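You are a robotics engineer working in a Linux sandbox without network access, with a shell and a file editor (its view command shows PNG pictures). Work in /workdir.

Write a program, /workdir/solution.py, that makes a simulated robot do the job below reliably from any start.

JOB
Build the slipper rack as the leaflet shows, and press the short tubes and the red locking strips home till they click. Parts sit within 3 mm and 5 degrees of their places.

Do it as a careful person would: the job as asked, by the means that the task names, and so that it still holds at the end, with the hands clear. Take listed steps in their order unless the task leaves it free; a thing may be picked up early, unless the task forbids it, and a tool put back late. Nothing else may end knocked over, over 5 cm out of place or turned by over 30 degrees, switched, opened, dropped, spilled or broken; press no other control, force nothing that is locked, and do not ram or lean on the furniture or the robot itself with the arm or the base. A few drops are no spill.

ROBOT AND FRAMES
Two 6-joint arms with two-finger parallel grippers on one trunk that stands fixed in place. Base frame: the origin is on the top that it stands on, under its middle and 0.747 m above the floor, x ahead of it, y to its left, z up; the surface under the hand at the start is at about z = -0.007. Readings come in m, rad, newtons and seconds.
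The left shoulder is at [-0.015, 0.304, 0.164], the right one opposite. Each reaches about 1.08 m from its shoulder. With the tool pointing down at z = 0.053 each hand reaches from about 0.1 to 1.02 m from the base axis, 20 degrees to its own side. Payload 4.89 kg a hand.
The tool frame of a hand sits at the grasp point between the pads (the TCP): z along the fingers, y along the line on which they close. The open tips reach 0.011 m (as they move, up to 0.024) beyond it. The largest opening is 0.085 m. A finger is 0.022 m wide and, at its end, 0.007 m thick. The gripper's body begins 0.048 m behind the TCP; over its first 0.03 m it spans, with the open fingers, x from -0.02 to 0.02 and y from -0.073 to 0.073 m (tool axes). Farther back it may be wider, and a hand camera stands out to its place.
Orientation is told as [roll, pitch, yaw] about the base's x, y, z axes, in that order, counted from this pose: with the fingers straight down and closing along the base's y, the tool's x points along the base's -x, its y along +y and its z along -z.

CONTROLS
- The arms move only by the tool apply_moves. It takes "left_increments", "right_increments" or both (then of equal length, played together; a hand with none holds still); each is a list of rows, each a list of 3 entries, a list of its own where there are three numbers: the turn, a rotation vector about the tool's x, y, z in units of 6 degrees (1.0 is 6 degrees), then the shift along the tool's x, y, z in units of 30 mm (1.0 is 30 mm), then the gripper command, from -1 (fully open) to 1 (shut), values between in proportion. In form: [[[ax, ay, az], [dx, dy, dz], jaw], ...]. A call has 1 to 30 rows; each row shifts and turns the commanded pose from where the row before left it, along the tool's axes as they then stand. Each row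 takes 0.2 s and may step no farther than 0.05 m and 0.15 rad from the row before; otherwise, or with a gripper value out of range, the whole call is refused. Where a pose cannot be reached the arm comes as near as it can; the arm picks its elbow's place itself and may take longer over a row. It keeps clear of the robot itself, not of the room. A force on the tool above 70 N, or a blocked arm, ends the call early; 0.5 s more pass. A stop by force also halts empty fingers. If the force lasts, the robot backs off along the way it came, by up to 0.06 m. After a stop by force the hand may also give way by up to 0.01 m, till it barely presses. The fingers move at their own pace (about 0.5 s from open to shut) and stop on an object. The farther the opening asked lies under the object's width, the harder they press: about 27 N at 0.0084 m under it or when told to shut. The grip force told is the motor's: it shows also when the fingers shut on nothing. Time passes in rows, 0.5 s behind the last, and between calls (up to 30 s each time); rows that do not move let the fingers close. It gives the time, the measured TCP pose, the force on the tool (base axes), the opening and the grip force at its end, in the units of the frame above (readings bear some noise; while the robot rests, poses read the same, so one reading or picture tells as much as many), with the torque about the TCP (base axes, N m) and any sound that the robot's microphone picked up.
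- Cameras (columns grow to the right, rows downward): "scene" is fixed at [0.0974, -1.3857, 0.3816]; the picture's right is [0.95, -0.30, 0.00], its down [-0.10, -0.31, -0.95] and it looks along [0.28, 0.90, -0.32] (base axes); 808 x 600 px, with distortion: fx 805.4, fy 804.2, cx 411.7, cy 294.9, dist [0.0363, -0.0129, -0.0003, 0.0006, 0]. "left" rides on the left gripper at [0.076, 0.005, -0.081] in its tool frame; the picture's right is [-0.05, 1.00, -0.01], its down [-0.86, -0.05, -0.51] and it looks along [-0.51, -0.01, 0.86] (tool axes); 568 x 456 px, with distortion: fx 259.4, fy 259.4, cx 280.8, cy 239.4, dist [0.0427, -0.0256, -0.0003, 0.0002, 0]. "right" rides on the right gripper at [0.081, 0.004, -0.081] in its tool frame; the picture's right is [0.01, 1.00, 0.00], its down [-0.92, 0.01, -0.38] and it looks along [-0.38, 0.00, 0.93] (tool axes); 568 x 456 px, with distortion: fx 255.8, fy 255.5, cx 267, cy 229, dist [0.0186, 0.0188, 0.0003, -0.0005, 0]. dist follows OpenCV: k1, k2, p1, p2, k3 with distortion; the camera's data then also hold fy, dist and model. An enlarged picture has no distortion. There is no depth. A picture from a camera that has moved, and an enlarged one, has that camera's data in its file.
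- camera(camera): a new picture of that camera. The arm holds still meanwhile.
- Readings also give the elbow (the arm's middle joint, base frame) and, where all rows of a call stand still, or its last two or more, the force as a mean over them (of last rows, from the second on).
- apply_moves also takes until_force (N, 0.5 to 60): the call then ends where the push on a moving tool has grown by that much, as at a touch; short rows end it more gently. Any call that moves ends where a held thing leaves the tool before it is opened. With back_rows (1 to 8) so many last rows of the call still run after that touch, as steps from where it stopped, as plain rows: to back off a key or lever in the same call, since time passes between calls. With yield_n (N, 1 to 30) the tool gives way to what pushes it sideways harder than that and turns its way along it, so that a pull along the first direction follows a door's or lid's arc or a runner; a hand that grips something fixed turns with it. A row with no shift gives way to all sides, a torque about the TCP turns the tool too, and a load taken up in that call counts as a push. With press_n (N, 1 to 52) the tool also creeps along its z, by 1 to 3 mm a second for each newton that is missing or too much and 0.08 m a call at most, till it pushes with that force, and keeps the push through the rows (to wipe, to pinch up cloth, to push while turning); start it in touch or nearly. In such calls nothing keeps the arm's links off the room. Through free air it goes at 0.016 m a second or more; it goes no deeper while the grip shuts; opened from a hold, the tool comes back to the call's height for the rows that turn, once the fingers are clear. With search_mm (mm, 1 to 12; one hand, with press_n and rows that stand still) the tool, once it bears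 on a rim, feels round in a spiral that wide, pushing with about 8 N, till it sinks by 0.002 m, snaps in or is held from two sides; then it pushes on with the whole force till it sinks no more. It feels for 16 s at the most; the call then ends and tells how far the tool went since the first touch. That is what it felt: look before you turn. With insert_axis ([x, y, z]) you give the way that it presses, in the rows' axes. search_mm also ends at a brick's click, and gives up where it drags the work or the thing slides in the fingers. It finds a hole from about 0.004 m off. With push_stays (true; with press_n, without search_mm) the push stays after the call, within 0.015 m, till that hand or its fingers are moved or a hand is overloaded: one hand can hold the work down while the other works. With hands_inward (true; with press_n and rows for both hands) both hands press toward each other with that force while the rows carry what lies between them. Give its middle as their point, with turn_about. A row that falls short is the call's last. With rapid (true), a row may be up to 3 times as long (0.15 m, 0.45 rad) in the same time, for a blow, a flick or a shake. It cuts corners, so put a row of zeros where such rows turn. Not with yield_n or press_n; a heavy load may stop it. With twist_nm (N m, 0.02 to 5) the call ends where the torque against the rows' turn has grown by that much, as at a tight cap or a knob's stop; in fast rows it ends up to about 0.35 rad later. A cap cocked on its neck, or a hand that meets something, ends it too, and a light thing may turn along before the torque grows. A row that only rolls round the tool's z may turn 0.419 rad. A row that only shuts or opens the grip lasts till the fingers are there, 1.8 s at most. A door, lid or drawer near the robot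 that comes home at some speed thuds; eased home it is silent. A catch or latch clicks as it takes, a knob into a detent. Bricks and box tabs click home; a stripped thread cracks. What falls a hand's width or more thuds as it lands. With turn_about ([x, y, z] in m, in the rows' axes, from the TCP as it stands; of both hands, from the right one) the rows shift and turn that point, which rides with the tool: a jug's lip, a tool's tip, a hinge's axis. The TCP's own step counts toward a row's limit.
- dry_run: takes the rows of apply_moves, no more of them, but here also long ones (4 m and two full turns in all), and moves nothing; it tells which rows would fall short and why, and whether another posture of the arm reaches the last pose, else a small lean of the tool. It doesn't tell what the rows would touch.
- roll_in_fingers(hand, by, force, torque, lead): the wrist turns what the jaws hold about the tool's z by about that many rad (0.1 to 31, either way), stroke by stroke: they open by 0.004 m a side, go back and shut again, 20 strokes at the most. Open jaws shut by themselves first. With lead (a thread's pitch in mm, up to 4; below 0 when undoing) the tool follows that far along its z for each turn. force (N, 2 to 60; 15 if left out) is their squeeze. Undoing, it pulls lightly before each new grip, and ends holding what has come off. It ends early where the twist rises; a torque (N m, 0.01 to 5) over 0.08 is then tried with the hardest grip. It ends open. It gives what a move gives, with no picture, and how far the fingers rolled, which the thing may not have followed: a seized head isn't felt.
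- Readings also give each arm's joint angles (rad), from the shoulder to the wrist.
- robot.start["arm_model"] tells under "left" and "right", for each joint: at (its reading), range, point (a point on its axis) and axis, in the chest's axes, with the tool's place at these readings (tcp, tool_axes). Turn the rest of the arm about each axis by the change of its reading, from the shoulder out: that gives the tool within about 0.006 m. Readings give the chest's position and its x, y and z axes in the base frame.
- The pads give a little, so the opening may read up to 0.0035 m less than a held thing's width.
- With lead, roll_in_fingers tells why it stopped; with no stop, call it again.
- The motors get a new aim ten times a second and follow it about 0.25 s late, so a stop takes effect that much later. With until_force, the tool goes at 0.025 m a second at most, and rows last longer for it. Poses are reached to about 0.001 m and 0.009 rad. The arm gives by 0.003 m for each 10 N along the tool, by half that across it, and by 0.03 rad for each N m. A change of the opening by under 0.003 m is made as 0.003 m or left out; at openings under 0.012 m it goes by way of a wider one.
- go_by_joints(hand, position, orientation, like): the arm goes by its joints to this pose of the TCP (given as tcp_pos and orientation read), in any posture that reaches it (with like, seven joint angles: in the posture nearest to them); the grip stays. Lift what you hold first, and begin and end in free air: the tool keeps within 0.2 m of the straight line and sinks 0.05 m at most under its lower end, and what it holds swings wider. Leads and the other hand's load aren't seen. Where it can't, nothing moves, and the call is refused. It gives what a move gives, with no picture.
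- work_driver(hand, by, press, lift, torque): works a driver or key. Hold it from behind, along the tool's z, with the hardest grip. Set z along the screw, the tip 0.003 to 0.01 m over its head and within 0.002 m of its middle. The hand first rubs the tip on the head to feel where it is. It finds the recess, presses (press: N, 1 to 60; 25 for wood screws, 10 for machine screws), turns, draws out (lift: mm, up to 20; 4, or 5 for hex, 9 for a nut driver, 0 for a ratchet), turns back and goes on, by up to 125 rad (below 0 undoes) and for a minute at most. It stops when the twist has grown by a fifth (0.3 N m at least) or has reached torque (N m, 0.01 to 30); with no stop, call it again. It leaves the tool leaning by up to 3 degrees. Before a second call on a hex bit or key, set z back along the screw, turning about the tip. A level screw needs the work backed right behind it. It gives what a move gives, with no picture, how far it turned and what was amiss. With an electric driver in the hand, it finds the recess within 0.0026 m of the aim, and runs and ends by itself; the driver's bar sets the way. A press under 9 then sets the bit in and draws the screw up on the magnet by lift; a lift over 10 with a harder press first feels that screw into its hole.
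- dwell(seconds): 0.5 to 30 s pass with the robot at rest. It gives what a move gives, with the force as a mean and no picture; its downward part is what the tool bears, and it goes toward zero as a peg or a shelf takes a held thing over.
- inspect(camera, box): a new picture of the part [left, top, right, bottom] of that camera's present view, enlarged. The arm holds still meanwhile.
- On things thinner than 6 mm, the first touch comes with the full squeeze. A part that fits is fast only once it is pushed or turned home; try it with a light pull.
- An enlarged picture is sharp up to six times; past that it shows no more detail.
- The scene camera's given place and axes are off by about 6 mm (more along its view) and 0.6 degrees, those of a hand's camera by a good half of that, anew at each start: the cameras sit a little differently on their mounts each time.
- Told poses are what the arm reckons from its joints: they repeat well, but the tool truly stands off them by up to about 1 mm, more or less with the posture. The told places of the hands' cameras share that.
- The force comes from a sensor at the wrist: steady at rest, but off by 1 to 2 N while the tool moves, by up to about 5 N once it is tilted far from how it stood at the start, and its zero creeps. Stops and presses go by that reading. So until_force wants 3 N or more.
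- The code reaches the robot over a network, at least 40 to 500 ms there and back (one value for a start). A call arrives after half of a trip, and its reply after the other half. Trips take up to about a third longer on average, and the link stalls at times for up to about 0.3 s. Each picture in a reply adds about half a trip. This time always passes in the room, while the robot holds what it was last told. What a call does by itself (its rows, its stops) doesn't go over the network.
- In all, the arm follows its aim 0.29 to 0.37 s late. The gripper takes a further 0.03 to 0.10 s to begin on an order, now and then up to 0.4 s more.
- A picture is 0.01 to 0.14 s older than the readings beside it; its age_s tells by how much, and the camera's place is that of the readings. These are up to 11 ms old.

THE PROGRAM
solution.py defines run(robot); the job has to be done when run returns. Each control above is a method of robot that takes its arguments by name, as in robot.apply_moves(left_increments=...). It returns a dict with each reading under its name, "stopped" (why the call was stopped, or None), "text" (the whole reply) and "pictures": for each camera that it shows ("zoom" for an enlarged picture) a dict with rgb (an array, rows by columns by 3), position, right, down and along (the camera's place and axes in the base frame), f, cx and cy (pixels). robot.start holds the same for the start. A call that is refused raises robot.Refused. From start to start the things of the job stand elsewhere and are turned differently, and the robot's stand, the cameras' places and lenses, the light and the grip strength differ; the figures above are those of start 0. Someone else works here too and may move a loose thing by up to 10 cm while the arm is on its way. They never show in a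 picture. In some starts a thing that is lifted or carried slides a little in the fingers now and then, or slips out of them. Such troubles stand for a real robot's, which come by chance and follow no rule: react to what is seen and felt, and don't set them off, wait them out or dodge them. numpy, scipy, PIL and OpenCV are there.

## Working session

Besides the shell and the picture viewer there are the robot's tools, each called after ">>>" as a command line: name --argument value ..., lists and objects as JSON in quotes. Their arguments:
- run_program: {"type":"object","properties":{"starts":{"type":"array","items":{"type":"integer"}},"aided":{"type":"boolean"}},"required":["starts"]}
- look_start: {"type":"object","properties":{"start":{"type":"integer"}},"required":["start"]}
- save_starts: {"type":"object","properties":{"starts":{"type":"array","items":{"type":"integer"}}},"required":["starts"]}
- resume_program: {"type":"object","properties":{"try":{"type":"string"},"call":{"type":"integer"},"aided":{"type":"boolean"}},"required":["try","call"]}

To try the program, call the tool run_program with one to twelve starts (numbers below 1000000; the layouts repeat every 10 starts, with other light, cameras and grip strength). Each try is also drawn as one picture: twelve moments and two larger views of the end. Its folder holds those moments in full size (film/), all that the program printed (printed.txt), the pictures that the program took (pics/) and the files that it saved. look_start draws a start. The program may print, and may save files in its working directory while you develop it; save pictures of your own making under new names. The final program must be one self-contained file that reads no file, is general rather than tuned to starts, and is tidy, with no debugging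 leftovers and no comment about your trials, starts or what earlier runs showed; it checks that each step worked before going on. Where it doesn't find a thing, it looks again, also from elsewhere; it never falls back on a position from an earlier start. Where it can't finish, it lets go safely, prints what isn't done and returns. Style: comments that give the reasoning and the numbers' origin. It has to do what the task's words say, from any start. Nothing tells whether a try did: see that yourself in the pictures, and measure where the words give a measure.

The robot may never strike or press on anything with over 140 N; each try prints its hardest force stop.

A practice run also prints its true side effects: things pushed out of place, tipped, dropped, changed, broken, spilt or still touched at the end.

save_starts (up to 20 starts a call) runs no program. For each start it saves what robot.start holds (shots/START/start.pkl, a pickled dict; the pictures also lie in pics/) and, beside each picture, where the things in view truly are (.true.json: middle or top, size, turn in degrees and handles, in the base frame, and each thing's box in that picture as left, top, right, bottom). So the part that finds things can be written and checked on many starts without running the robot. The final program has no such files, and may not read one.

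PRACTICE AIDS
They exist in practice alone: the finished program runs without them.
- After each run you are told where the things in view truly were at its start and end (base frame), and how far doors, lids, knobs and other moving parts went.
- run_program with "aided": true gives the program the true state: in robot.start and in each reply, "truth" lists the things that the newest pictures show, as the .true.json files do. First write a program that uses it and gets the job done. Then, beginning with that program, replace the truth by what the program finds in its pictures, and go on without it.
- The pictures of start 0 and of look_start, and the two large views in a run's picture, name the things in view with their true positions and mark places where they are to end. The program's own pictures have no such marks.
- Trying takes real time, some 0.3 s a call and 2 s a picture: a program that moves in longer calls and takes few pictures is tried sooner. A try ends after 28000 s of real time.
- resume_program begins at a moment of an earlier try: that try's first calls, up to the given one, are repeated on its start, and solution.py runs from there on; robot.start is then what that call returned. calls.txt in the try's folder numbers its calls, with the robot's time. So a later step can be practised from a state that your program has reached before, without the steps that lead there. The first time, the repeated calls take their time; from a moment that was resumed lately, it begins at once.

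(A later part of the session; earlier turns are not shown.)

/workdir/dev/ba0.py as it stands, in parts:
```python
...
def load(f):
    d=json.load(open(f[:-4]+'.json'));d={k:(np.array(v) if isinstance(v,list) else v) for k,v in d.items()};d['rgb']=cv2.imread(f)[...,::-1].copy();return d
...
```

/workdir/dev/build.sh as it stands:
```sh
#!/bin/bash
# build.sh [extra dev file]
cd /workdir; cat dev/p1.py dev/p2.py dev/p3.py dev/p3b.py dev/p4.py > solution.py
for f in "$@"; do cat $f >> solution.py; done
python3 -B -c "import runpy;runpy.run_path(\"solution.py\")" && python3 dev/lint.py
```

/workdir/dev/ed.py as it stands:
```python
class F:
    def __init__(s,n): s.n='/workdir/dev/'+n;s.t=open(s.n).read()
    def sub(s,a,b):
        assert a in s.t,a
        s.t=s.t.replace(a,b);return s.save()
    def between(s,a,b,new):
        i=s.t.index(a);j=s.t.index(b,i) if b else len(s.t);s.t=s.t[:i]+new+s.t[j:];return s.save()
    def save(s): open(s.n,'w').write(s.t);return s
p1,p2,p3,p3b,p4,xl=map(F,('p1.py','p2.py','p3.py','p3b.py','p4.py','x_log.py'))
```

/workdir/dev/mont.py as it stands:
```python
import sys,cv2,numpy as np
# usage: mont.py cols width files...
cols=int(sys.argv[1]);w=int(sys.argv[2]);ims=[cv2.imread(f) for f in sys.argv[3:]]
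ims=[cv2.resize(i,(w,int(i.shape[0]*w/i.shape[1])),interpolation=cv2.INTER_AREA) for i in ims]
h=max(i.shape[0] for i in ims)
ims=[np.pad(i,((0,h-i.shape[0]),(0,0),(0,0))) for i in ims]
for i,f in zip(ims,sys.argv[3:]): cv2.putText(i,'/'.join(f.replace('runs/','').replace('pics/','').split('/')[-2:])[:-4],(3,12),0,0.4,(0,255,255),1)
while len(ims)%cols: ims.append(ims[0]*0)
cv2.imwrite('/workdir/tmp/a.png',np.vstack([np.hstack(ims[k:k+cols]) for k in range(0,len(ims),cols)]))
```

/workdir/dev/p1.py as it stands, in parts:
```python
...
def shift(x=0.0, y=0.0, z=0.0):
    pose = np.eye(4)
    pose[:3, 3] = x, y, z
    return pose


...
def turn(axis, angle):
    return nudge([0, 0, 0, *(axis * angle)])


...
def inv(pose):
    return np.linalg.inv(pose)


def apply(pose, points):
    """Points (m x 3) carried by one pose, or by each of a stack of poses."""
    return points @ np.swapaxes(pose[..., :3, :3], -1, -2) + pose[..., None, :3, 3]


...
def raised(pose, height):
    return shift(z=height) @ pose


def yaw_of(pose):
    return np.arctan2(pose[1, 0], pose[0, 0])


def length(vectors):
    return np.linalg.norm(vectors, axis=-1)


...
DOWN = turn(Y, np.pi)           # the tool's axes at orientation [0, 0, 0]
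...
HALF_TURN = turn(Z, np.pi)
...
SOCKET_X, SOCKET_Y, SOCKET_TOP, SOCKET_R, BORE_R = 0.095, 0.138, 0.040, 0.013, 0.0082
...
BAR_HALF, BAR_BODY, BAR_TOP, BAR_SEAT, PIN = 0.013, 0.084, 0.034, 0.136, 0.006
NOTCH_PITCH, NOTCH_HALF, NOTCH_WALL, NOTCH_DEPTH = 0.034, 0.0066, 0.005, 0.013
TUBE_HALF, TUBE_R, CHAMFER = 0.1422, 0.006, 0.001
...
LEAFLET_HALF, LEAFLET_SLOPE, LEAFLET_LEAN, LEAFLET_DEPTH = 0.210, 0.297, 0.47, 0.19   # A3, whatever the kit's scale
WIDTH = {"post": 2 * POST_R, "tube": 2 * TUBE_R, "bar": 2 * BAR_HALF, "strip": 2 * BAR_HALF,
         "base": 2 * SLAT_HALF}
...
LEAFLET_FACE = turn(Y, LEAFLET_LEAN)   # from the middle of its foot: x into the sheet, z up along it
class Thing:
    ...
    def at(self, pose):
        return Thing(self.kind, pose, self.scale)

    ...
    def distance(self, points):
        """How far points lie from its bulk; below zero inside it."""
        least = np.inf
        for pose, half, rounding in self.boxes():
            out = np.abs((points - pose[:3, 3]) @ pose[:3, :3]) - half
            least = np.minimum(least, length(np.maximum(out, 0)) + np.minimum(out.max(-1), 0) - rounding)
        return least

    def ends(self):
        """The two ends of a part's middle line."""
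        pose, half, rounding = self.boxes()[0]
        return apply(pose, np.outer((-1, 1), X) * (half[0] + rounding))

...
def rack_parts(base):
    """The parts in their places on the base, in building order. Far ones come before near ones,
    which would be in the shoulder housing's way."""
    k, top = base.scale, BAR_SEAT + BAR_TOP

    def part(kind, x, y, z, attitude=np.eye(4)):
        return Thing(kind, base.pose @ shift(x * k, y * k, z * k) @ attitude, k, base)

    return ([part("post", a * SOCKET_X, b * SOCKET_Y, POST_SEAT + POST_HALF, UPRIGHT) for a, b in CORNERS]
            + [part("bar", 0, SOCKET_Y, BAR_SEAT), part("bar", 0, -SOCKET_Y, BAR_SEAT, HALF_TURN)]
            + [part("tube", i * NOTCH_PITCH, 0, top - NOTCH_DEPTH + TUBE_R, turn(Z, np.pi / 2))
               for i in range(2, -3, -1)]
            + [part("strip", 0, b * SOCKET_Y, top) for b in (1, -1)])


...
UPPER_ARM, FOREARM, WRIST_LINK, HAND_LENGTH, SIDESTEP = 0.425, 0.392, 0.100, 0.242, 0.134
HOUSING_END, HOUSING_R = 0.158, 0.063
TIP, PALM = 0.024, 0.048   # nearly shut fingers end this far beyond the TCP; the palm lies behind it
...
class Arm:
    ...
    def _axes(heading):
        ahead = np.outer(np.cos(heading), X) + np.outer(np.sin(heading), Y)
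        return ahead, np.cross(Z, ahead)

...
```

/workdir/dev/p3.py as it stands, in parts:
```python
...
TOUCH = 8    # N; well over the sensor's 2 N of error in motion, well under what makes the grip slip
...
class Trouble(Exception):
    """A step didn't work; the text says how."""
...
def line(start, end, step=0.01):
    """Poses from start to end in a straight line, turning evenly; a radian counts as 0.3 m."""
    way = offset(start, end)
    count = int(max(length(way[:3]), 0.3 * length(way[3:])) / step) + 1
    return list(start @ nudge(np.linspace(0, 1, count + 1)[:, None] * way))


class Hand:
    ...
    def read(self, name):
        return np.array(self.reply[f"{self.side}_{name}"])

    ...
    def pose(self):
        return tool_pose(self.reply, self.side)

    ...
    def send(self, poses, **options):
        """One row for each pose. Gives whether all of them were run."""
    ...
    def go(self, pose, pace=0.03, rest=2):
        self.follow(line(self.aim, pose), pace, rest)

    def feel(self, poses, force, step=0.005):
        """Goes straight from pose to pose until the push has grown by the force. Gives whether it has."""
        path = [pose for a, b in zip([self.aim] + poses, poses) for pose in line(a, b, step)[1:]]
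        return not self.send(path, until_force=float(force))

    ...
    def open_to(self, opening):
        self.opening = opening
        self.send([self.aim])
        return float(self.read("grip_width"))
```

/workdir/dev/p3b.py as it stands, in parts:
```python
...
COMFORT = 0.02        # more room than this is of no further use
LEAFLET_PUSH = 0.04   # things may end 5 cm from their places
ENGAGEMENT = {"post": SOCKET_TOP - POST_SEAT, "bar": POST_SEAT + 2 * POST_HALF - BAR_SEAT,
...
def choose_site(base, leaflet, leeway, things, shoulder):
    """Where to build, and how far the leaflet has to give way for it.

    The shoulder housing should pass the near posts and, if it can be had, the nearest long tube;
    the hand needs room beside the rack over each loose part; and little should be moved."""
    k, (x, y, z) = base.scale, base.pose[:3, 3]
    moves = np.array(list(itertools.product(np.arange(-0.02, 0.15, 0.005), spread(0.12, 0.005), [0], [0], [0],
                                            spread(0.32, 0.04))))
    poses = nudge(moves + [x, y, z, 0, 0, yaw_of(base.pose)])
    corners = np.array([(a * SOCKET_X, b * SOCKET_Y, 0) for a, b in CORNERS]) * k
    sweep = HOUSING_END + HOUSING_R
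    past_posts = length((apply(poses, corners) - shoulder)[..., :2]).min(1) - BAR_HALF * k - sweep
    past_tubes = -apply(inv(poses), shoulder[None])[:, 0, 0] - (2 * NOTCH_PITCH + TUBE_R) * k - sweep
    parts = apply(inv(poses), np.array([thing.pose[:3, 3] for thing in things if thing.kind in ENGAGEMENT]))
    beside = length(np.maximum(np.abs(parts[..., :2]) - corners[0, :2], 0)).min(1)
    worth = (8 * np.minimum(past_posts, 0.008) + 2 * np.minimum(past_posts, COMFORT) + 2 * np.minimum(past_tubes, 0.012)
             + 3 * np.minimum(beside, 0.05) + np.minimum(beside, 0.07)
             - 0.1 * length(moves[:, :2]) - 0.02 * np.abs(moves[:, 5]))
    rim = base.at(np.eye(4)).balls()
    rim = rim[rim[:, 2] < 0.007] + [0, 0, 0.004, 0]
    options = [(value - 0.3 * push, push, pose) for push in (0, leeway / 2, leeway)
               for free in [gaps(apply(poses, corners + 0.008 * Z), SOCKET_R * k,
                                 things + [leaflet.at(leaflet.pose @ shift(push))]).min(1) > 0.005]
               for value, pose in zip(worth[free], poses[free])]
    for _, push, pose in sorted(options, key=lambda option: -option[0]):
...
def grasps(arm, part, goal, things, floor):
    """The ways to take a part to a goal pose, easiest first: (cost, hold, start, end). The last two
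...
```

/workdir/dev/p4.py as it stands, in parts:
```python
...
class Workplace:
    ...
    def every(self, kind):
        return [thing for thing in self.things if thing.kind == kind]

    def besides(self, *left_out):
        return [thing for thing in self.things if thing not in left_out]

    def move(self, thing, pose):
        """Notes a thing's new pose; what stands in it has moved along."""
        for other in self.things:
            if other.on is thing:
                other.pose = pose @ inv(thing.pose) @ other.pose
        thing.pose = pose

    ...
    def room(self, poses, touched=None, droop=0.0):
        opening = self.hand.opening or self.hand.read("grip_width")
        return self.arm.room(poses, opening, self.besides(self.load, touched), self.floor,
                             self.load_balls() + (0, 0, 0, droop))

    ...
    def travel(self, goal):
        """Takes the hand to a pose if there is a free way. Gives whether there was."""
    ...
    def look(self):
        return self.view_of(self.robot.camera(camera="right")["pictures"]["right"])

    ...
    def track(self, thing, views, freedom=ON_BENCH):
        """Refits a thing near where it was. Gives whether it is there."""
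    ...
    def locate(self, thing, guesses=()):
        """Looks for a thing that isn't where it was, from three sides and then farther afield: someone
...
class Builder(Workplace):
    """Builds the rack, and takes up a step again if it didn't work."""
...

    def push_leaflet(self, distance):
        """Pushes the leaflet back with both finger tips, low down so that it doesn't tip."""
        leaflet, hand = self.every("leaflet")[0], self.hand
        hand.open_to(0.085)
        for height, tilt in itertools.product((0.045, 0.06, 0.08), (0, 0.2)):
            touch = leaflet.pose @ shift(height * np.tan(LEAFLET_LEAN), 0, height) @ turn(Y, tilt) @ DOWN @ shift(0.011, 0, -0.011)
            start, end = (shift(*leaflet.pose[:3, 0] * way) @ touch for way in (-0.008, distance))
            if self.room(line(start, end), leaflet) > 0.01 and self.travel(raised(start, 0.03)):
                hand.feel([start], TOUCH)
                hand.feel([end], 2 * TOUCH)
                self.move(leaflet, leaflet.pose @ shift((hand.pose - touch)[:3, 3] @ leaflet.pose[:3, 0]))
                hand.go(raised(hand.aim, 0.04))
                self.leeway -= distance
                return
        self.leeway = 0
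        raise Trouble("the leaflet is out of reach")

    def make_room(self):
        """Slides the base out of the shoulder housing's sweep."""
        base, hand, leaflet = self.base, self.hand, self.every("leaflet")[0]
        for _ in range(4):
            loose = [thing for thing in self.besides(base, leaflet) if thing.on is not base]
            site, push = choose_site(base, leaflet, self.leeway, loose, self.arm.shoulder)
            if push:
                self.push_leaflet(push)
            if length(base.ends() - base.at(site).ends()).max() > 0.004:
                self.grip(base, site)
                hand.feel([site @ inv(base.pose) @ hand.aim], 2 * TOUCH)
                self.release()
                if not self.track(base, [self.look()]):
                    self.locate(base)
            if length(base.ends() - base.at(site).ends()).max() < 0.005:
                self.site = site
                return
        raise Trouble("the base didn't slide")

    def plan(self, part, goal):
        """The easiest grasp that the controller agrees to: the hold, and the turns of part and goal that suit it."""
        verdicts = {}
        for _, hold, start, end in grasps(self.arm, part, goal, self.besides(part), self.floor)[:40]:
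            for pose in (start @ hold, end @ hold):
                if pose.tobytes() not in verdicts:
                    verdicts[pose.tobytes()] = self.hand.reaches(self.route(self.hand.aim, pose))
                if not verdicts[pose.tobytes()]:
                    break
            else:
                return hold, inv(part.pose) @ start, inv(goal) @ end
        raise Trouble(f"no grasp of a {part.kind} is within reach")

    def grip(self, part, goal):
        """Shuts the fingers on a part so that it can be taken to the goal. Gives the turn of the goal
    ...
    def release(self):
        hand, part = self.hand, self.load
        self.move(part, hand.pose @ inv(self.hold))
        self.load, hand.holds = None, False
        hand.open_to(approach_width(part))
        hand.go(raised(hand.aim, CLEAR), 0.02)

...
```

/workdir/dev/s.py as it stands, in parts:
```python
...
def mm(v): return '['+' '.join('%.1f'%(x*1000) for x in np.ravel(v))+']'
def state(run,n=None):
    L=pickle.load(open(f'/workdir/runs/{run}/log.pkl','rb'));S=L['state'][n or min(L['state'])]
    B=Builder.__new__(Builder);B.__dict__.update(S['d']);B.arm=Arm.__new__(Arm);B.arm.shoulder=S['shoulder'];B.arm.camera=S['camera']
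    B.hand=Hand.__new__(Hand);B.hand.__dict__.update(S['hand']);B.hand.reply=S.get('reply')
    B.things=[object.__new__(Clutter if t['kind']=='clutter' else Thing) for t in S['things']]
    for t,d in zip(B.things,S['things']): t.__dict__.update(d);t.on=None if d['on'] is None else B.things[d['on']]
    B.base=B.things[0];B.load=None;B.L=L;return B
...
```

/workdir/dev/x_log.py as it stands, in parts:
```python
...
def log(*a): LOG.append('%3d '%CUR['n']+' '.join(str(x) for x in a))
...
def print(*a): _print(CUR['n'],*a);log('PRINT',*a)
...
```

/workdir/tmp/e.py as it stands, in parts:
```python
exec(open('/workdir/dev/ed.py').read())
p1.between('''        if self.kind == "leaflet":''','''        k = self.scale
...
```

View /workdir/tmp/a.png

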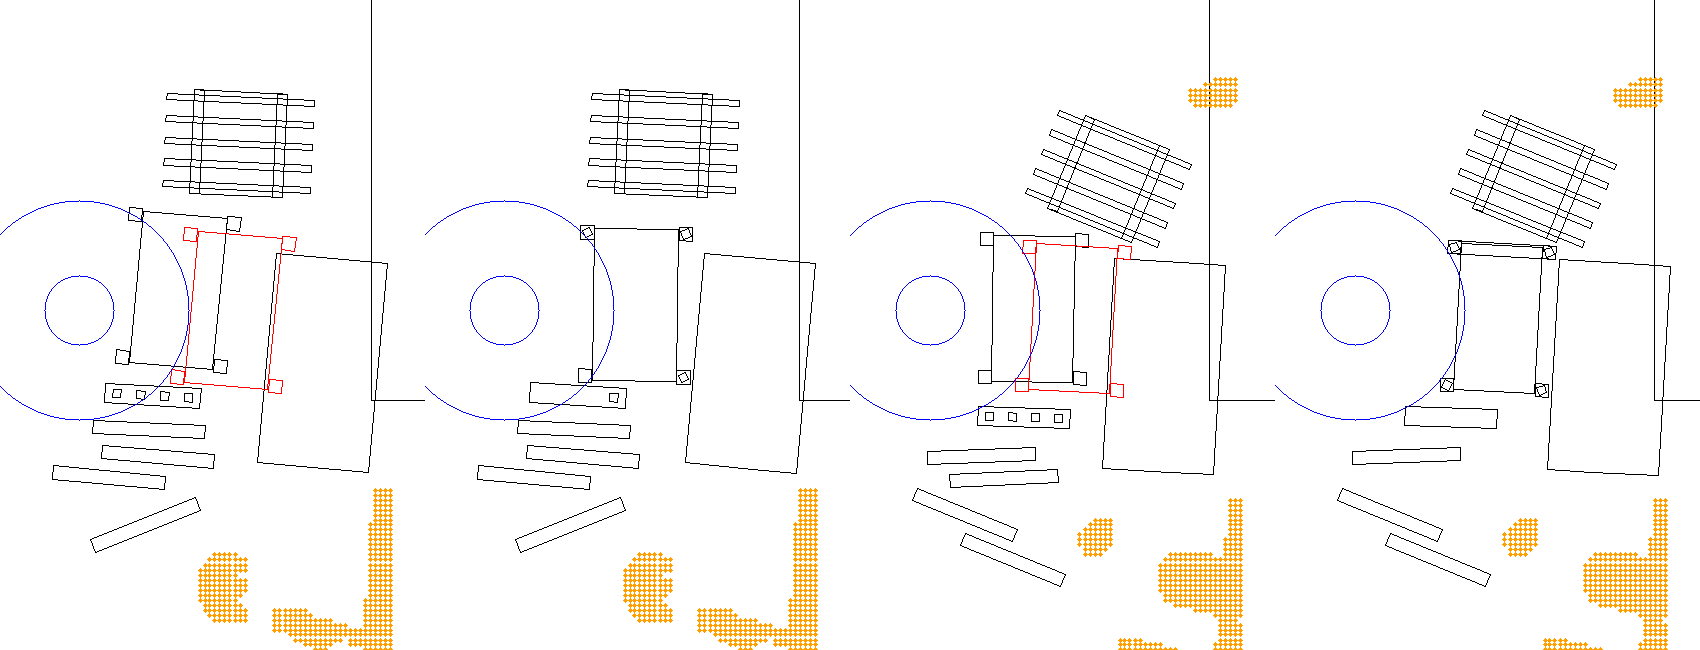

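```bash
cd /workdir; sed -n 34,38p runs/019_start38/calls.txt | cut -c1-600; for r in runs/01[5-9]*; do grep -A2 "> push_leaflet" $r/log.txt | tail -1 | sed "s|^|$r |" | cut -c1-200; done; ls runs/019_start38/film; python3 - <<'E'
exec(open('/workdir/dev/s.py').read())
import json,glob
for run,n in (('019_start42',134),('018_start22',229),('019_start35',None),('019_start34',None)):
    B=state(run,n or -1 if n else max(pickle.load(open(f'runs/{run}/log.pkl','rb'))['state']))
    h=B.arm.shoulder+HOUSING_END*B.arm._axes(np.linspace(0,-2.4,100))[1]
    print(run,B.arm.shoulder,B.floor,[(t.kind,round(1000*(t.distance(h).min()-HOUSING_R),1)) for t in B.things if t.distance(h).min()<.1])
for f in glob.glob('shots/8/pics/*.true.json')+glob.glob('shots/8/*.true.json'):
    for t in json.load(open(f)) if isinstance(json.load(open(f)),list) else json.load(open(f)).get('things',[]):
        if t['name']=='leaflet': print(f,t)
E
```

```text
34 88.0 s apply_moves
35 89.8 s apply_moves
36 92.2 s apply_moves
37 93.2 s dry_run
38 93.5 s dry_run
runs/015_start26  32   mv [534.2 -403.0 53.1] F [-1.  -0.3  2.6] T [-0.09  0.05 -0.05] w [85.1]  
runs/016_start22  35   mv [466.5 -544.9 50.0] F [-2.   0.9  2.6] T [-0.19 -0.06  0.  ] w [85.1]  
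runs/019_start31  35   mv [545.3 -291.6 50.1] F [-2.2  1.3  4.8] T [-0.14  0.03 -0.01] w [85.3]  
runs/019_start33  35   mv [504.8 -535.5 45.6] F [-3.2  0.3  2.5] T [-0.2  -0.04 -0.13] w [86.0]  
runs/019_start34  35   mv [496.2 -516.6 49.3] F [-2.4 -1.1  2.4] T [ 0.06 -0.01 -0.05] w [85.1]  
runs/019_start35  35   mv [476.7 -556.5 49.2] F [-2.1  0.4  4.2] T [-0.08  0.03 -0.02] w [85.1]  
runs/019_start38  35   mv [451.8 -517.8 51.8] F [ 0.  -0.1  0. ] T [ 0.05  0.02 -0.01] w [85.2]  row 5 : F by as much
runs/019_start42  35   mv [468.1 -530.2 50.8] F [-2.7 -0.9  3.4] T [ 0.01 -0.13 -0.02] w [85.1]  
00_0s.png
01_17s.png
02_44s.png
03_66s.png
04_92s.png
05_106s.png
06_132s.png
07_149s.png
08_178s.png
09_214s.png
10_245s.png
11_276s.png
019_start42 [ 0.06  -0.42   0.164] -0.006080111714883891 [('bar', np.float64(-1.4)), ('post', np.float64(9.7)), ('post', np.float64(12.1))]
018_start22 [ 0.06  -0.42   0.164] -0.006226493615084199 [('bar', np.float64(4.8)), ('bar', np.float64(5.8)), ('post', np.float64(15.6)), ('post', np.float64(16.7))]
019_start35 [ 0.06  -0.42   0.164] -0.007943980988634452 [('bar', np.float64(20.7)), ('bar', np.float64(18.7)), ('strip', np.float64(16.9)), ('post', np.float64(32.0)), ('post', np.float64(30.1)), ('tube', np.float64(18.7))]
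019_start34 [ 0.06  -0.42   0.164] -0.008933607963666157 [('bar', np.float64(17.7)), ('bar', np.float64(25.6)), ('strip', np.float64(14.5)), ('post', np.float64(28.9)), ('post', np.float64(36.6)), ('tube', np.float64(19.7))]
```

```bash
cd /workdir; python3 dev/mont.py 2 800 runs/019_start38/film/03_66s.png runs/019_start38/film/04_92s.png; grep -A2 "> push_leaflet" runs/01[0-4]*/log.txt | grep mv | cut -c1-160; python3 - <<'E'
import pickle
for s in (8,18):
  d=pickle.load(open(f'/workdir/shots/{s}/start.pkl','rb'))
  import glob,json
  for f in glob.glob(f'/workdir/shots/{s}/**/*true.json',recursive=True):
    J=json.load(open(f));J=J if isinstance(J,list) else list(J.values())[0]
    for t in J:
        c=t.get('centre',t.get('top'))
        if c and c[0]>.45 and c[1]<0: print(s,t['name'],c,t.get('size'),t.get('turn'))
E
```

```text
runs/010_start4/log.txt- 31   mv [448.3 -531.1 46.8] F [-0.2  0.1  0.2] T [-0.05 -0.03 -0.01] w [85.2]  
runs/010_start4/log.txt- 32   mv [495.3 -531.9 49.2] F [-6.   0.4  9.2] T [-0.1  -0.04 -0.01] w [85.5]  
runs/011_start1/log.txt- 31   mv [517.3 -292.9 47.6] F [-0.7 -0.5  0.5] T [ 0.07 -0.11  0.  ] w [85.1]  
runs/011_start1/log.txt- 32   mv [545.3 -293.3 48.9] F [-2.7 -0.1  3.7] T [ 0.03 -0.07  0.01] w [85.1]  
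runs/011_start2/log.txt- 31   mv [418.5 -545.3 49.6] F [ 0.3 -0.3 -0.1] T [0.05 0.04 0.02] w [85.3]  
runs/011_start2/log.txt- 32   mv [466.3 -548.3 49.6] F [-1.9 -0.3  2.5] T [ 0.04 -0.08  0.  ] w [85.3]  
runs/012_start3/log.txt- 31   mv [458.5 -539.8 45.5] F [-0.4 -0.4  0.4] T [ 0.07 -0.08  0.  ] w [85.1]  
runs/012_start3/log.txt- 32   mv [505.4 -536.5 46.8] F [-3.3 -0.6  3.8] T [-0.11 -0.13 -0.09] w [85.8]  
runs/014_start25/log.txt- 31   mv [429.2 -557.4 46.2] F [-0.6 -0.3  0.4] T [ 0.02 -0.09 -0.01] w [85.1]  
runs/014_start25/log.txt- 32   mv [476.7 -556.3 47.7] F [-4.  -0.8  5.5] T [-0.01 -0.06 -0.04] w [85.1]  
runs/014_start26/log.txt- 31   mv [486.6 -397.5 51.8] F [ 0.8 -0.3  0.3] T [0.04 0.12 0.01] w [85.1]  
runs/014_start26/log.txt- 32   mv [533.9 -403.4 52.7] F [-0.4  0.3  1.3] T [-0.1   0.06 -0.03] w [85.1]  Traceback (most recent call last):
  File "<stdin>", line 7, in <module>
TypeError: 'float' object is not iterable
```

View /workdir/tmp/a.png

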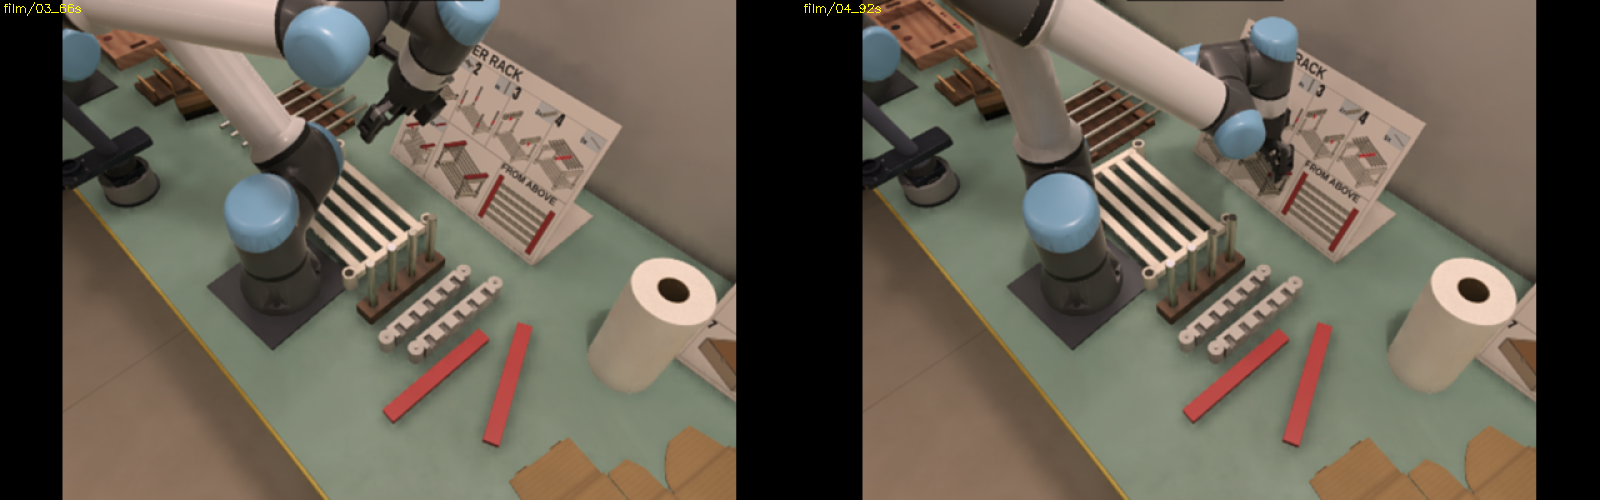

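```bash
cd /workdir; python3 - <<'E'
import pickle,json,glob,numpy as np
d=pickle.load(open('shots/8/start.pkl','rb'));print(d['arm_model']['right']['range'],d['arm_model']['right']['at'])
exec(open('/workdir/dev/s.py').read())
for run in ('019_start30','019_start31','019_start42','019_start33','019_start34','019_start35','015_start26','016_start27','019_start38','019_start39'):
    B=state(run);b=B.base;lf=B.every('leaflet')[0];f=lambda t:mm((inv(b.pose)@t.pose)[:2,3])+' %.2f'%yaw_of(t.pose)
    print(run,'k%.3f'%b.scale,mm(b.pose[:2,3]),'%.2f'%yaw_of(b.pose),'leaflet',f(lf),'rest',f(B.every('rest')[0]),'holder',f(B.every('holder')[0]))
E
cat dev/t4.py
```

```text
[[-2.96706, 2.96706], [-1.65806, 1.95477], [0.0, 0.0], [0.03491, 2.86234], [-1.15192, 4.76475], [-2.96706, 2.96706], [-3.05433, 3.05433]] [-1.27217, 0.13893, 0.0, 1.56294, 1.70239, 1.57062, -1.27287]
019_start30 k1.079 [360.1 -396.8] 0.16 leaflet [194.9 -15.7] 0.09 rest [30.1 303.9] 0.19 holder [-54.0 -207.1] 0.09
019_start31 k0.998 [366.9 -313.7] -0.10 leaflet [142.9 36.3] -0.01 rest [-55.6 287.1] 0.21 holder [-64.0 -205.1] 0.05
019_start42 k1.001 [266.8 -417.5] -0.02 leaflet [151.2 -107.0] -0.06 rest [146.0 262.2] -0.39 holder [-15.2 -217.6] -0.03
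019_start33 k0.965 [306.4 -391.7] 0.04 leaflet [141.7 -153.2] 0.07 rest [30.6 275.6] -0.18 holder [-66.9 -192.8] -0.01
019_start34 k0.967 [292.7 -430.0] 0.09 leaflet [143.1 -98.7] -0.01 rest [117.2 288.5] -0.03 holder [-26.5 -214.2] 0.04
019_start35 k0.938 [281.3 -409.3] -0.06 leaflet [152.9 -139.1] 0.02 rest [139.5 279.6] 0.19 holder [8.1 -223.3] -0.02
015_start26 k0.969 [417.6 -343.8] -0.10 leaflet [110.2 -46.8] -0.13 rest [-81.3 287.5] -0.19 holder [-118.2 -210.2] -0.09
016_start27 k0.929 [318.1 -365.4] 0.24 leaflet [179.2 -29.0] 0.01 rest [4.1 316.9] 0.02 holder [-26.5 -218.0] 0.04
019_start38 k1.039 [256.2 -381.0] -0.09 leaflet [189.3 -118.2] -0.09 rest [93.6 303.5] -0.05 holder [-31.0 -214.1] -0.06
019_start39 k0.938 [378.5 -308.6] -0.00 leaflet [148.2 62.4] 0.04 rest [-133.2 288.7] -0.11 holder [-26.4 -190.8] -0.19
exec(open('/workdir/dev/t0.py').read());exec(open('/workdir/dev/p3.py').read());exec(open('/workdir/dev/p3b.py').read())
import os
arm=Arm(pickle.load(open('shots/0/start.pkl','rb')))
def layout(n):
    f=f'tmp/lay{n}.pkl'
    if not os.path.exists(f): pickle.dump(truths(survey(n)),open(f,'wb'))
    TT=pickle.load(open(f,'rb'));g=lambda name:[t for t in TT if t['name']==name]
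    b=g('slipper rack base')[0];k=b['size'][0]/.302;z=b['foot_top_z'][0]
    P=lambda t:flat(*t['centre'][:2],z,np.radians((t['yaw']+180)%180-90))
    return make(k,P(b),P(g('leaflet')[0] if len(g('leaflet'))==1 else min(g('leaflet'),key=lambda t:abs(t['centre'][1]+.4)))@shift(-.0965),P(g('tube rest')[0]),P(g('tube holder')[0]),[P(t) for t in g('side bar')],[P(t) for t in g('locking strip')])
def make(k,b,l,r,h,bars,strips):
    T=[Thing('base',b,k),Thing('leaflet',l,k),Thing('rest',r,k),Thing('holder',h,k)]
    T+=[Thing('post',h@shift((i-1.5)*HOLDER_PITCH*k,0,(HOLDER_FLOOR+POST_HALF)*k)@UPRIGHT,k,T[3]) for i in range(4)]
    T+=[Thing('tube',r@shift(0,i*REST_PITCH*k,REST_TOP*k),k,T[2]) for i in range(-2,3)]
    return T+[Thing('bar',p,k) for p in bars]+[Thing('strip',p,k) for p in strips]
def plot(T,extra=(),label=''):
    im=np.full((330,500,3),255,np.uint8);px=lambda p:np.int32(np.c_[(p[:,1]+1.0)*420,(p[:,0]+.05)*420])
    for ts,c in ((T,(0,0,0)),(extra,(0,0,255))):
      for t in ts:
        if t.kind=='leaflet': cv2.polylines(im,[px(apply(t.pose,np.array([[0,-.21,0],[0,.21,0]])))],False,c);continue
        for q,r in zip(px(t.balls()),t.balls()[:,3]): cv2.circle(im,tuple(map(int,q)),int(r*420),c,-1)
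    cv2.circle(im,tuple(map(int,px(arm.shoulder[None])[0])),int(.221*420),(255,0,0));cv2.putText(im,label,(5,15),0,.5,(0,0,0));return im
def simulate(T,label):
    base,leaflet=T[:2];z=base.pose[2,3];t0=time.time();T0=[t.at(t.pose) for t in T]
    site,push=choose_site(base,leaflet,T[2:],arm.shoulder);k=base.scale
    d=offset(base.pose,site);base.pose=site;leaflet.pose=leaflet.pose@shift(push)
    R=rack_parts(base);im=plot(T0,R+[leaflet],label)
    s='%s push %.2f site %s yaw %.2f posts %s tube %.3f %.1fs |'%(label,push,site[:2,3].round(3),yaw_of(site),np.array([length((p.pose[:3,3]-arm.shoulder)[:2])-.221-.013*k for p in R[2:4]]).round(3),-apply(inv(site),arm.shoulder[None])[0,0]-.074*k-.221,time.time()-t0)
    for slot in R:
        loose=[t for t in T if t.kind==slot.kind and t.on is not base]
        for part in loose:
            ways=grasps(arm,part,slot.pose,[t for t in T if t is not part],z)
            if ways: break
        s+=' %s%s'%(slot.kind[0],'%.1f'%ways[0][0] if ways else 'XXX');part.pose=slot.pose;part.on=base
    print(s,'%.0fs'%(time.time()-t0),flush=True);return im
if __name__=='__main__':
    show([simulate(layout(n),str(n)) for n in range(1,11)],4)
```

```bash
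cd /workdir; python3 - <<'E'
exec(open('dev/ed.py').read())
p1.sub('''Far ones come before near ones,
    which would be in the shoulder housing's way."""''','''Those far away and on the right come
    first, as the others would be in the way of the shoulder housing, which swings in from the left."""''')
p1.sub('''[part("bar", 0, SOCKET_Y, BAR_SEAT), part("bar", 0, -SOCKET_Y, BAR_SEAT, HALF_TURN)]''','''[part("bar", 0, -SOCKET_Y, BAR_SEAT, HALF_TURN), part("bar", 0, SOCKET_Y, BAR_SEAT)]''')
p1.sub("top) for b in (1, -1)])","top) for b in (-1, 1)])")
p1.sub("0.158, 0.063","0.158, 0.061")
p3b.between("    sweep = HOUSING_END + HOUSING_R","    parts = apply(",'''    swing = np.linspace(0, np.pi / 2, 24)   # of the housing, from straight ahead to the left
    housing = apply(inv(poses), shoulder + HOUSING_END * np.c_[np.cos(swing), np.sin(swing), 0 * swing])[..., :2]
    past_posts = length(np.abs(housing) - corners[0, :2]).min(1) - BAR_HALF * k - HOUSING_R
    past_tubes = -housing[..., 0].max(1) - (2 * NOTCH_PITCH + TUBE_R) * k - HOUSING_R
''')
p3b.sub("8 * np.minimum(past_posts, 0.008) + 2 * np.minimum(past_posts, COMFORT) + 2 * np.minimum(past_tubes, 0.012)\n","8 * np.minimum(past_posts, 0.012) + 2 * np.minimum(past_posts, COMFORT)\n             + 8 * np.minimum(past_tubes, 0.003) + 2 * np.minimum(past_tubes, 0.014)\n")
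p3b.sub("LEAFLET_PUSH = 0.04   # things","LEAFLET_PUSH = 0.042  # things")
E
cat > dev/t6.py <<'E'
# t6.py : planning feasibility on shifted copies of the real layouts
exec(open('/workdir/dev/s.py').read())
RUNS=dict(zip((0,1,2,3,4,5,7,8,9),('019_start30','019_start31','019_start42','019_start33','019_start34','019_start35','016_start27','019_start38','019_start39')))
def simulate(B,label):
    T=B.things;base=B.base;leaflet=B.every('leaflet')[0];arm=B.arm;t0=time.time()
    site,push=choose_site(base,leaflet,LEAFLET_PUSH,B.besides(base,leaflet),arm.shoulder)
    leaflet.pose=leaflet.pose@shift(push);w=grasps(arm,base,site,B.besides(base),B.floor);base.pose=site
    R=rack_parts(base);h=arm.shoulder+HOUSING_END*arm._axes(np.linspace(0,-1.57,60))[1]
    s='%s push %.2f site %s %.2f gaps %s | %s'%(label,push,mm(site[:2,3]),yaw_of(site),mm([R[i].distance(h).min()-HOUSING_R for i in (5,10)]),'%.1f'%w[0][0] if w else 'XXX')
    for slot in R:
        for part in [t for t in T if t.kind==slot.kind and t.on is not base]:
            ways=grasps(arm,part,slot.pose,B.besides(part),B.floor)
            if ways: break
        s+=' %s%s'%(slot.kind[0],'%.1f'%ways[0][0] if ways else 'XXX');part.pose=slot.pose;part.on=base
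    print(s,'%.0fs'%(time.time()-t0),flush=True)
def variant(n,dx,dy,a):
    B=state(RUNS[n]);M=shift(dx,dy)@B.base.pose@turn(Z,a)@inv(B.base.pose)
    B.things=[t for t in B.things if t.kind!='clutter' or not(dx or dy or a)]
    for t in B.things: t.pose=M@t.pose
    simulate(B,'%d %+.2f %+.2f %+.1f'%(n,dx,dy,a))
if __name__=='__main__':
    from multiprocessing import Pool
    Pool(2).starmap(variant,eval(sys.argv[1]),1)
E
OMP_NUM_THREADS=1 OPENBLAS_NUM_THREADS=1 timeout 570 python3 dev/t6.py "[(n,0,0,0) for n in (2,8,5,4)]+[(n,*v) for n in (2,8) for v in ((-.015,0,0),(0,-.03,0),(0,.03,0),(0,0,.1),(0,0,-.1))]"
```

```text
8 +0.00 +0.00 +0.0 push 0.04 site [376.2 -391.0] -0.13 gaps [65.0 15.2] | 0.0 p0.1 p0.0 p0.0 p0.0 b0.1 b0.1 t0.5 t0.0 t0.0 t0.0 t0.0 s0.0 s0.2 16s
2 +0.00 +0.00 +0.0 push 0.04 site [356.8 -432.5] -0.10 gaps [19.1 4.6] | 0.1 p0.0 p0.0 p0.0 p0.0 b1.2 b0.1 t0.4 t0.0 t0.0 t0.0 t0.0 s1.2 s0.7 16s
5 +0.00 +0.00 +0.0 push 0.04 site [366.3 -414.3] -0.06 gaps [33.7 19.3] | 0.2 p0.0 p0.0 p0.0 p0.0 b0.1 b0.1 t0.9 t0.1 t0.0 t0.0 t0.0 s0.2 s0.2 15s
4 +0.00 +0.00 +0.0 push 0.04 site [367.7 -420.0] 0.01 gaps [19.4 18.4] | 0.0 p0.0 p0.0 p0.0 p0.0 b1.1 b0.1 t0.6 t0.0 t0.0 t0.0 t0.0 s0.3 s0.3 16s
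2 -0.01 +0.00 +0.0 push 0.04 site [341.8 -432.5] -0.10 gaps [6.5 -10.3] | 0.1 p0.0 p0.0 p0.0 p0.0 b1.2 b0.1 t0.4 t0.0 t0.0 t0.0 t0.0 s3.1 sXXX 15s
2 +0.00 -0.03 +0.0 push 0.04 site [351.8 -457.5] -0.14 gaps [9.1 2.9] | 0.0 p0.0 p0.0 p0.0 p0.0 b1.2 b0.1 t0.5 t0.0 t0.0 t0.0 t0.0 s1.5 s0.8 15s
2 +0.00 +0.03 +0.0 push 0.04 site [356.8 -402.5] -0.10 gaps [36.0 1.7] | 0.1 p0.0 p0.0 p0.0 p0.0 b1.2 b0.1 t0.4 t0.0 t0.0 t0.0 t0.0 s1.7 s0.9 15s
2 +0.00 +0.00 +0.1 push 0.04 site [356.8 -417.5] -0.04 gaps [17.3 3.8] | 0.0 p0.0 p0.0 p0.0 p0.0 b1.2 b0.1 t0.6 t0.0 t0.0 t0.0 t0.0 s1.2 s0.5 15s
2 +0.00 +0.00 -0.1 push 0.04 site [351.8 -442.5] -0.20 gaps [26.2 0.9] | 0.0 p0.0 p0.0 p0.0 p0.0 b1.2 b0.1 t0.4 t0.0 t0.0 t0.0 t0.0 s2.2 s1.3 16s
8 -0.01 +0.00 +0.0 push 0.04 site [371.2 -401.0] -0.21 gaps [68.6 8.0] | 0.6 p0.4 p0.0 p0.0 p0.0 b0.1 b0.1 t0.2 t0.0 t0.0 t0.0 t0.0 s0.3 s0.9 16s
8 +0.00 -0.03 +0.0 push 0.04 site [371.2 -421.0] -0.13 gaps [43.4 14.3] | 0.0 p0.0 p0.0 p0.0 p0.0 b0.1 b0.1 t0.5 t0.0 t0.0 t0.0 t0.0 s0.0 s0.1 16s
8 +0.00 +0.03 +0.0 push 0.04 site [376.2 -376.0] -0.13 gaps [74.4 13.3] | 0.0 p1.0 p0.4 p0.0 p0.0 b0.1 b0.1 t0.2 t0.0 t0.0 t0.0 t0.0 s0.1 s0.5 15s
8 +0.00 +0.00 -0.1 push 0.04 site [381.2 -406.0] -0.27 gaps [84.0 15.7] | 0.3 p0.8 p0.2 p0.0 p0.0 b0.1 b0.1 t0.3 t0.0 t0.0 t0.0 t0.0 s0.1 s0.7 14s
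8 +0.00 +0.00 +0.1 push 0.04 site [371.2 -381.0] -0.03 gaps [50.3 14.1] | 0.0 p0.0 p0.0 p0.0 p0.0 b0.1 b0.1 t0.5 t0.0 t0.0 t0.0 t0.0 s0.0 s0.1 15s
```

```bash
cd /workdir; python3 - <<'E'
exec(open('dev/ed.py').read())
p4.between("    def push_leaflet(","    def plan(",'''    def push_leaflet(self, distance):
        """Pushes the leaflet back with both finger tips, low down so that it doesn't tip. They ride up
        its slope as they go, so as not to wedge it against the bench."""
        leaflet, hand = self.every("leaflet")[0], self.hand
        back, (inward, _, upward) = leaflet.pose[:3, 0], (leaflet.pose @ LEAFLET_FACE)[:3, :3].T
        hand.open_to(0.085)
        for height, tilt in itertools.product((0.045, 0.06, 0.08), (0, 0.2)):
            touch = (leaflet.pose @ shift(height * np.tan(LEAFLET_LEAN), 0, height) @ turn(Y, tilt) @ DOWN
                     @ shift(0.011, 0, -0.011))   # the open tips' corner
            start, end = shift(*-0.008 * back) @ touch, shift(*distance * (back + 0.5 * upward)) @ touch
            if self.room(line(start, end), leaflet) > 0.01 and self.travel(raised(start, 0.03)):
                if not hand.feel([start], TOUCH):
                    hand.feel([end], 2 * TOUCH)
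                    moved = (hand.pose - touch)[:3, 3] @ inward / (back @ inward)
                    self.move(leaflet, leaflet.pose @ shift(moved))
                    self.leeway -= max(moved, 0)
                hand.go(raised(hand.aim, 0.04))
                return

    def make_room(self):
        """Slides the base out of the shoulder housing's sweep."""
        base, hand, leaflet = self.base, self.hand, self.every("leaflet")[0]
        for attempt in range(7):
            loose = [thing for thing in self.besides(base, leaflet) if thing.on is not base]
            leeway = self.leeway if self.leeway > 0.004 and attempt < 3 else 0
            site, push = choose_site(base, leaflet, leeway, loose, self.arm.shoulder)
            if push:
                self.push_leaflet(push)
                continue
            if length(base.ends() - base.at(site).ends()).max() > 0.004:
                self.grip(base, site)
                hand.feel([site @ inv(base.pose) @ hand.aim], 2 * TOUCH)
                self.release()
                if not self.track(base, [self.look()]):
                    self.locate(base)
            if length(base.ends() - base.at(site).ends()).max() < 0.005:
                self.site = site
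                return
        raise Trouble("the base didn't slide")

''')
p3b.sub("np.arange(-0.02, 0.15, 0.005)","np.arange(-0.02, 0.15, 0.0025)")
p3b.sub("0.042  #","0.043  #")
E
dev/build.sh dev/x_log.py; for s in 30 31 33 34 35 39 42; do echo == $s; grep -E "gauge|over |seat|FAILED|find|close|truly|PRINT|snap" runs/019_start$s/log.txt | python3 -c "
import sys,re
F=[]
for l in sys.stdin:
    l=re.sub(' +',' ',l.strip());v=[[float(x) for x in m.split()] for m in re.findall(r'\[([-\d. ]+)\]',l)]
    if 'snap' in l: F.append(round(v[1][2]));continue
    if (' gauge' in l or ' seat' in l) and v[0][0]>.7 and max(map(abs,v[1][:3]))<4 and abs(v[1][4])<30: continue
    if ' over' in l and -1.5<v[0][0]<2.5: continue
    print(l[:200])
print(F)"; done
```

```text
NO ATTR {'TOP', 'CELL', 'append'}
lines 1442 long [96, 150, 490, 602, 656, 811, 1124, 1291]
== 30
109 gauge post True [0.98] [-0.9 0.2 4.1 -0.0 4.8 -1.4] TRUE-ERR [-0.1 0.7 0.2]
290 PRINT The rack is built.
[20, -1, -1, 16, 21, 32]
== 31
298 PRINT The rack is built.
[40, 30, 23, 33, 0, 21]
== 33
278 PRINT The rack is built.
[-2, 0, -2, 0, -1, 21]
== 34
304 PRINT The rack is built.
[31, 42, 34, 40, 30, 31]
== 35
273 PRINT The rack is built.
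[1, 1, 0, 1, -3, -2]
== 39
294 truly [('[389.0 -756.0 -3.0]', 0)]
306 find strip True 1.64 [390.2 -756.5 -8.4] | 0.73 [388.4 -761.8 -7.3] | 0.64 [377.0 -746.6 15.9] | 0.56 [399.8 -742.9 27.2]
306 close 298 1.54 [0.5 0.92 1. ] [390.0 -756.5 -9.1] TRUE-ERR [1.1 -0.2 -0.5]
306 PRINT Trying again: a strip was not where it had been.
331 PRINT The rack is built.
[38, 43, 33, 33, 20, 21]
== 42
134 PRINT Trying again: no grasp of a bar is within reach.
134 PRINT Trying again: no grasp of a bar is within reach.
134 PRINT Trying again: no grasp of a bar is within reach.
134 PRINT Trying again: no grasp of a bar is within reach.
134 PRINT Trying again: no grasp of a bar is within reach.
134 PRINT Trying again: no grasp of a bar is within reach.
134 PRINT Giving up: no grasp of a bar is within reach.
135 PRINT Not built in: bar, tube, tube, tube, tube, tube, strip, strip.
[22, -1, -1, -2]
```

```bash
cd /workdir; cat > dev/x_drop.py <<'E'

# ---- dev: let go of each part once during the lift
_si=Builder.set_in;DROPPED=[];DROPKINDS=globals().get('DROPKINDS',('post','bar','tube','strip'))
def si(self,slot):
    p=self.load
    if p not in DROPPED and p.kind in DROPKINDS:
        DROPPED.append(p);rng=np.random.default_rng(int(abs(self.floor)*1e8)+len(DROPPED));h=rng.uniform(-.02,.07)
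        log('  INDUCED DROP',p.kind,mm(h+.045));self.hand.go(raised(self.hand.aim,h),rest=0)
        self.hand.opening=WIDTH[p.kind]+.004;self.hand.send([raised(self.hand.aim,z) for z in (.01,.02,.03,.04)]);self.hand.open_to(0)
    return _si(self,slot)
Builder.set_in=si
E
dev/build.sh dev/x_log.py dev/x_drop.py
```

```text
NO ATTR {'CELL', 'TOP', 'append'}
lines 1442 long [96, 150, 490, 602, 656, 811, 1124, 1291]
```

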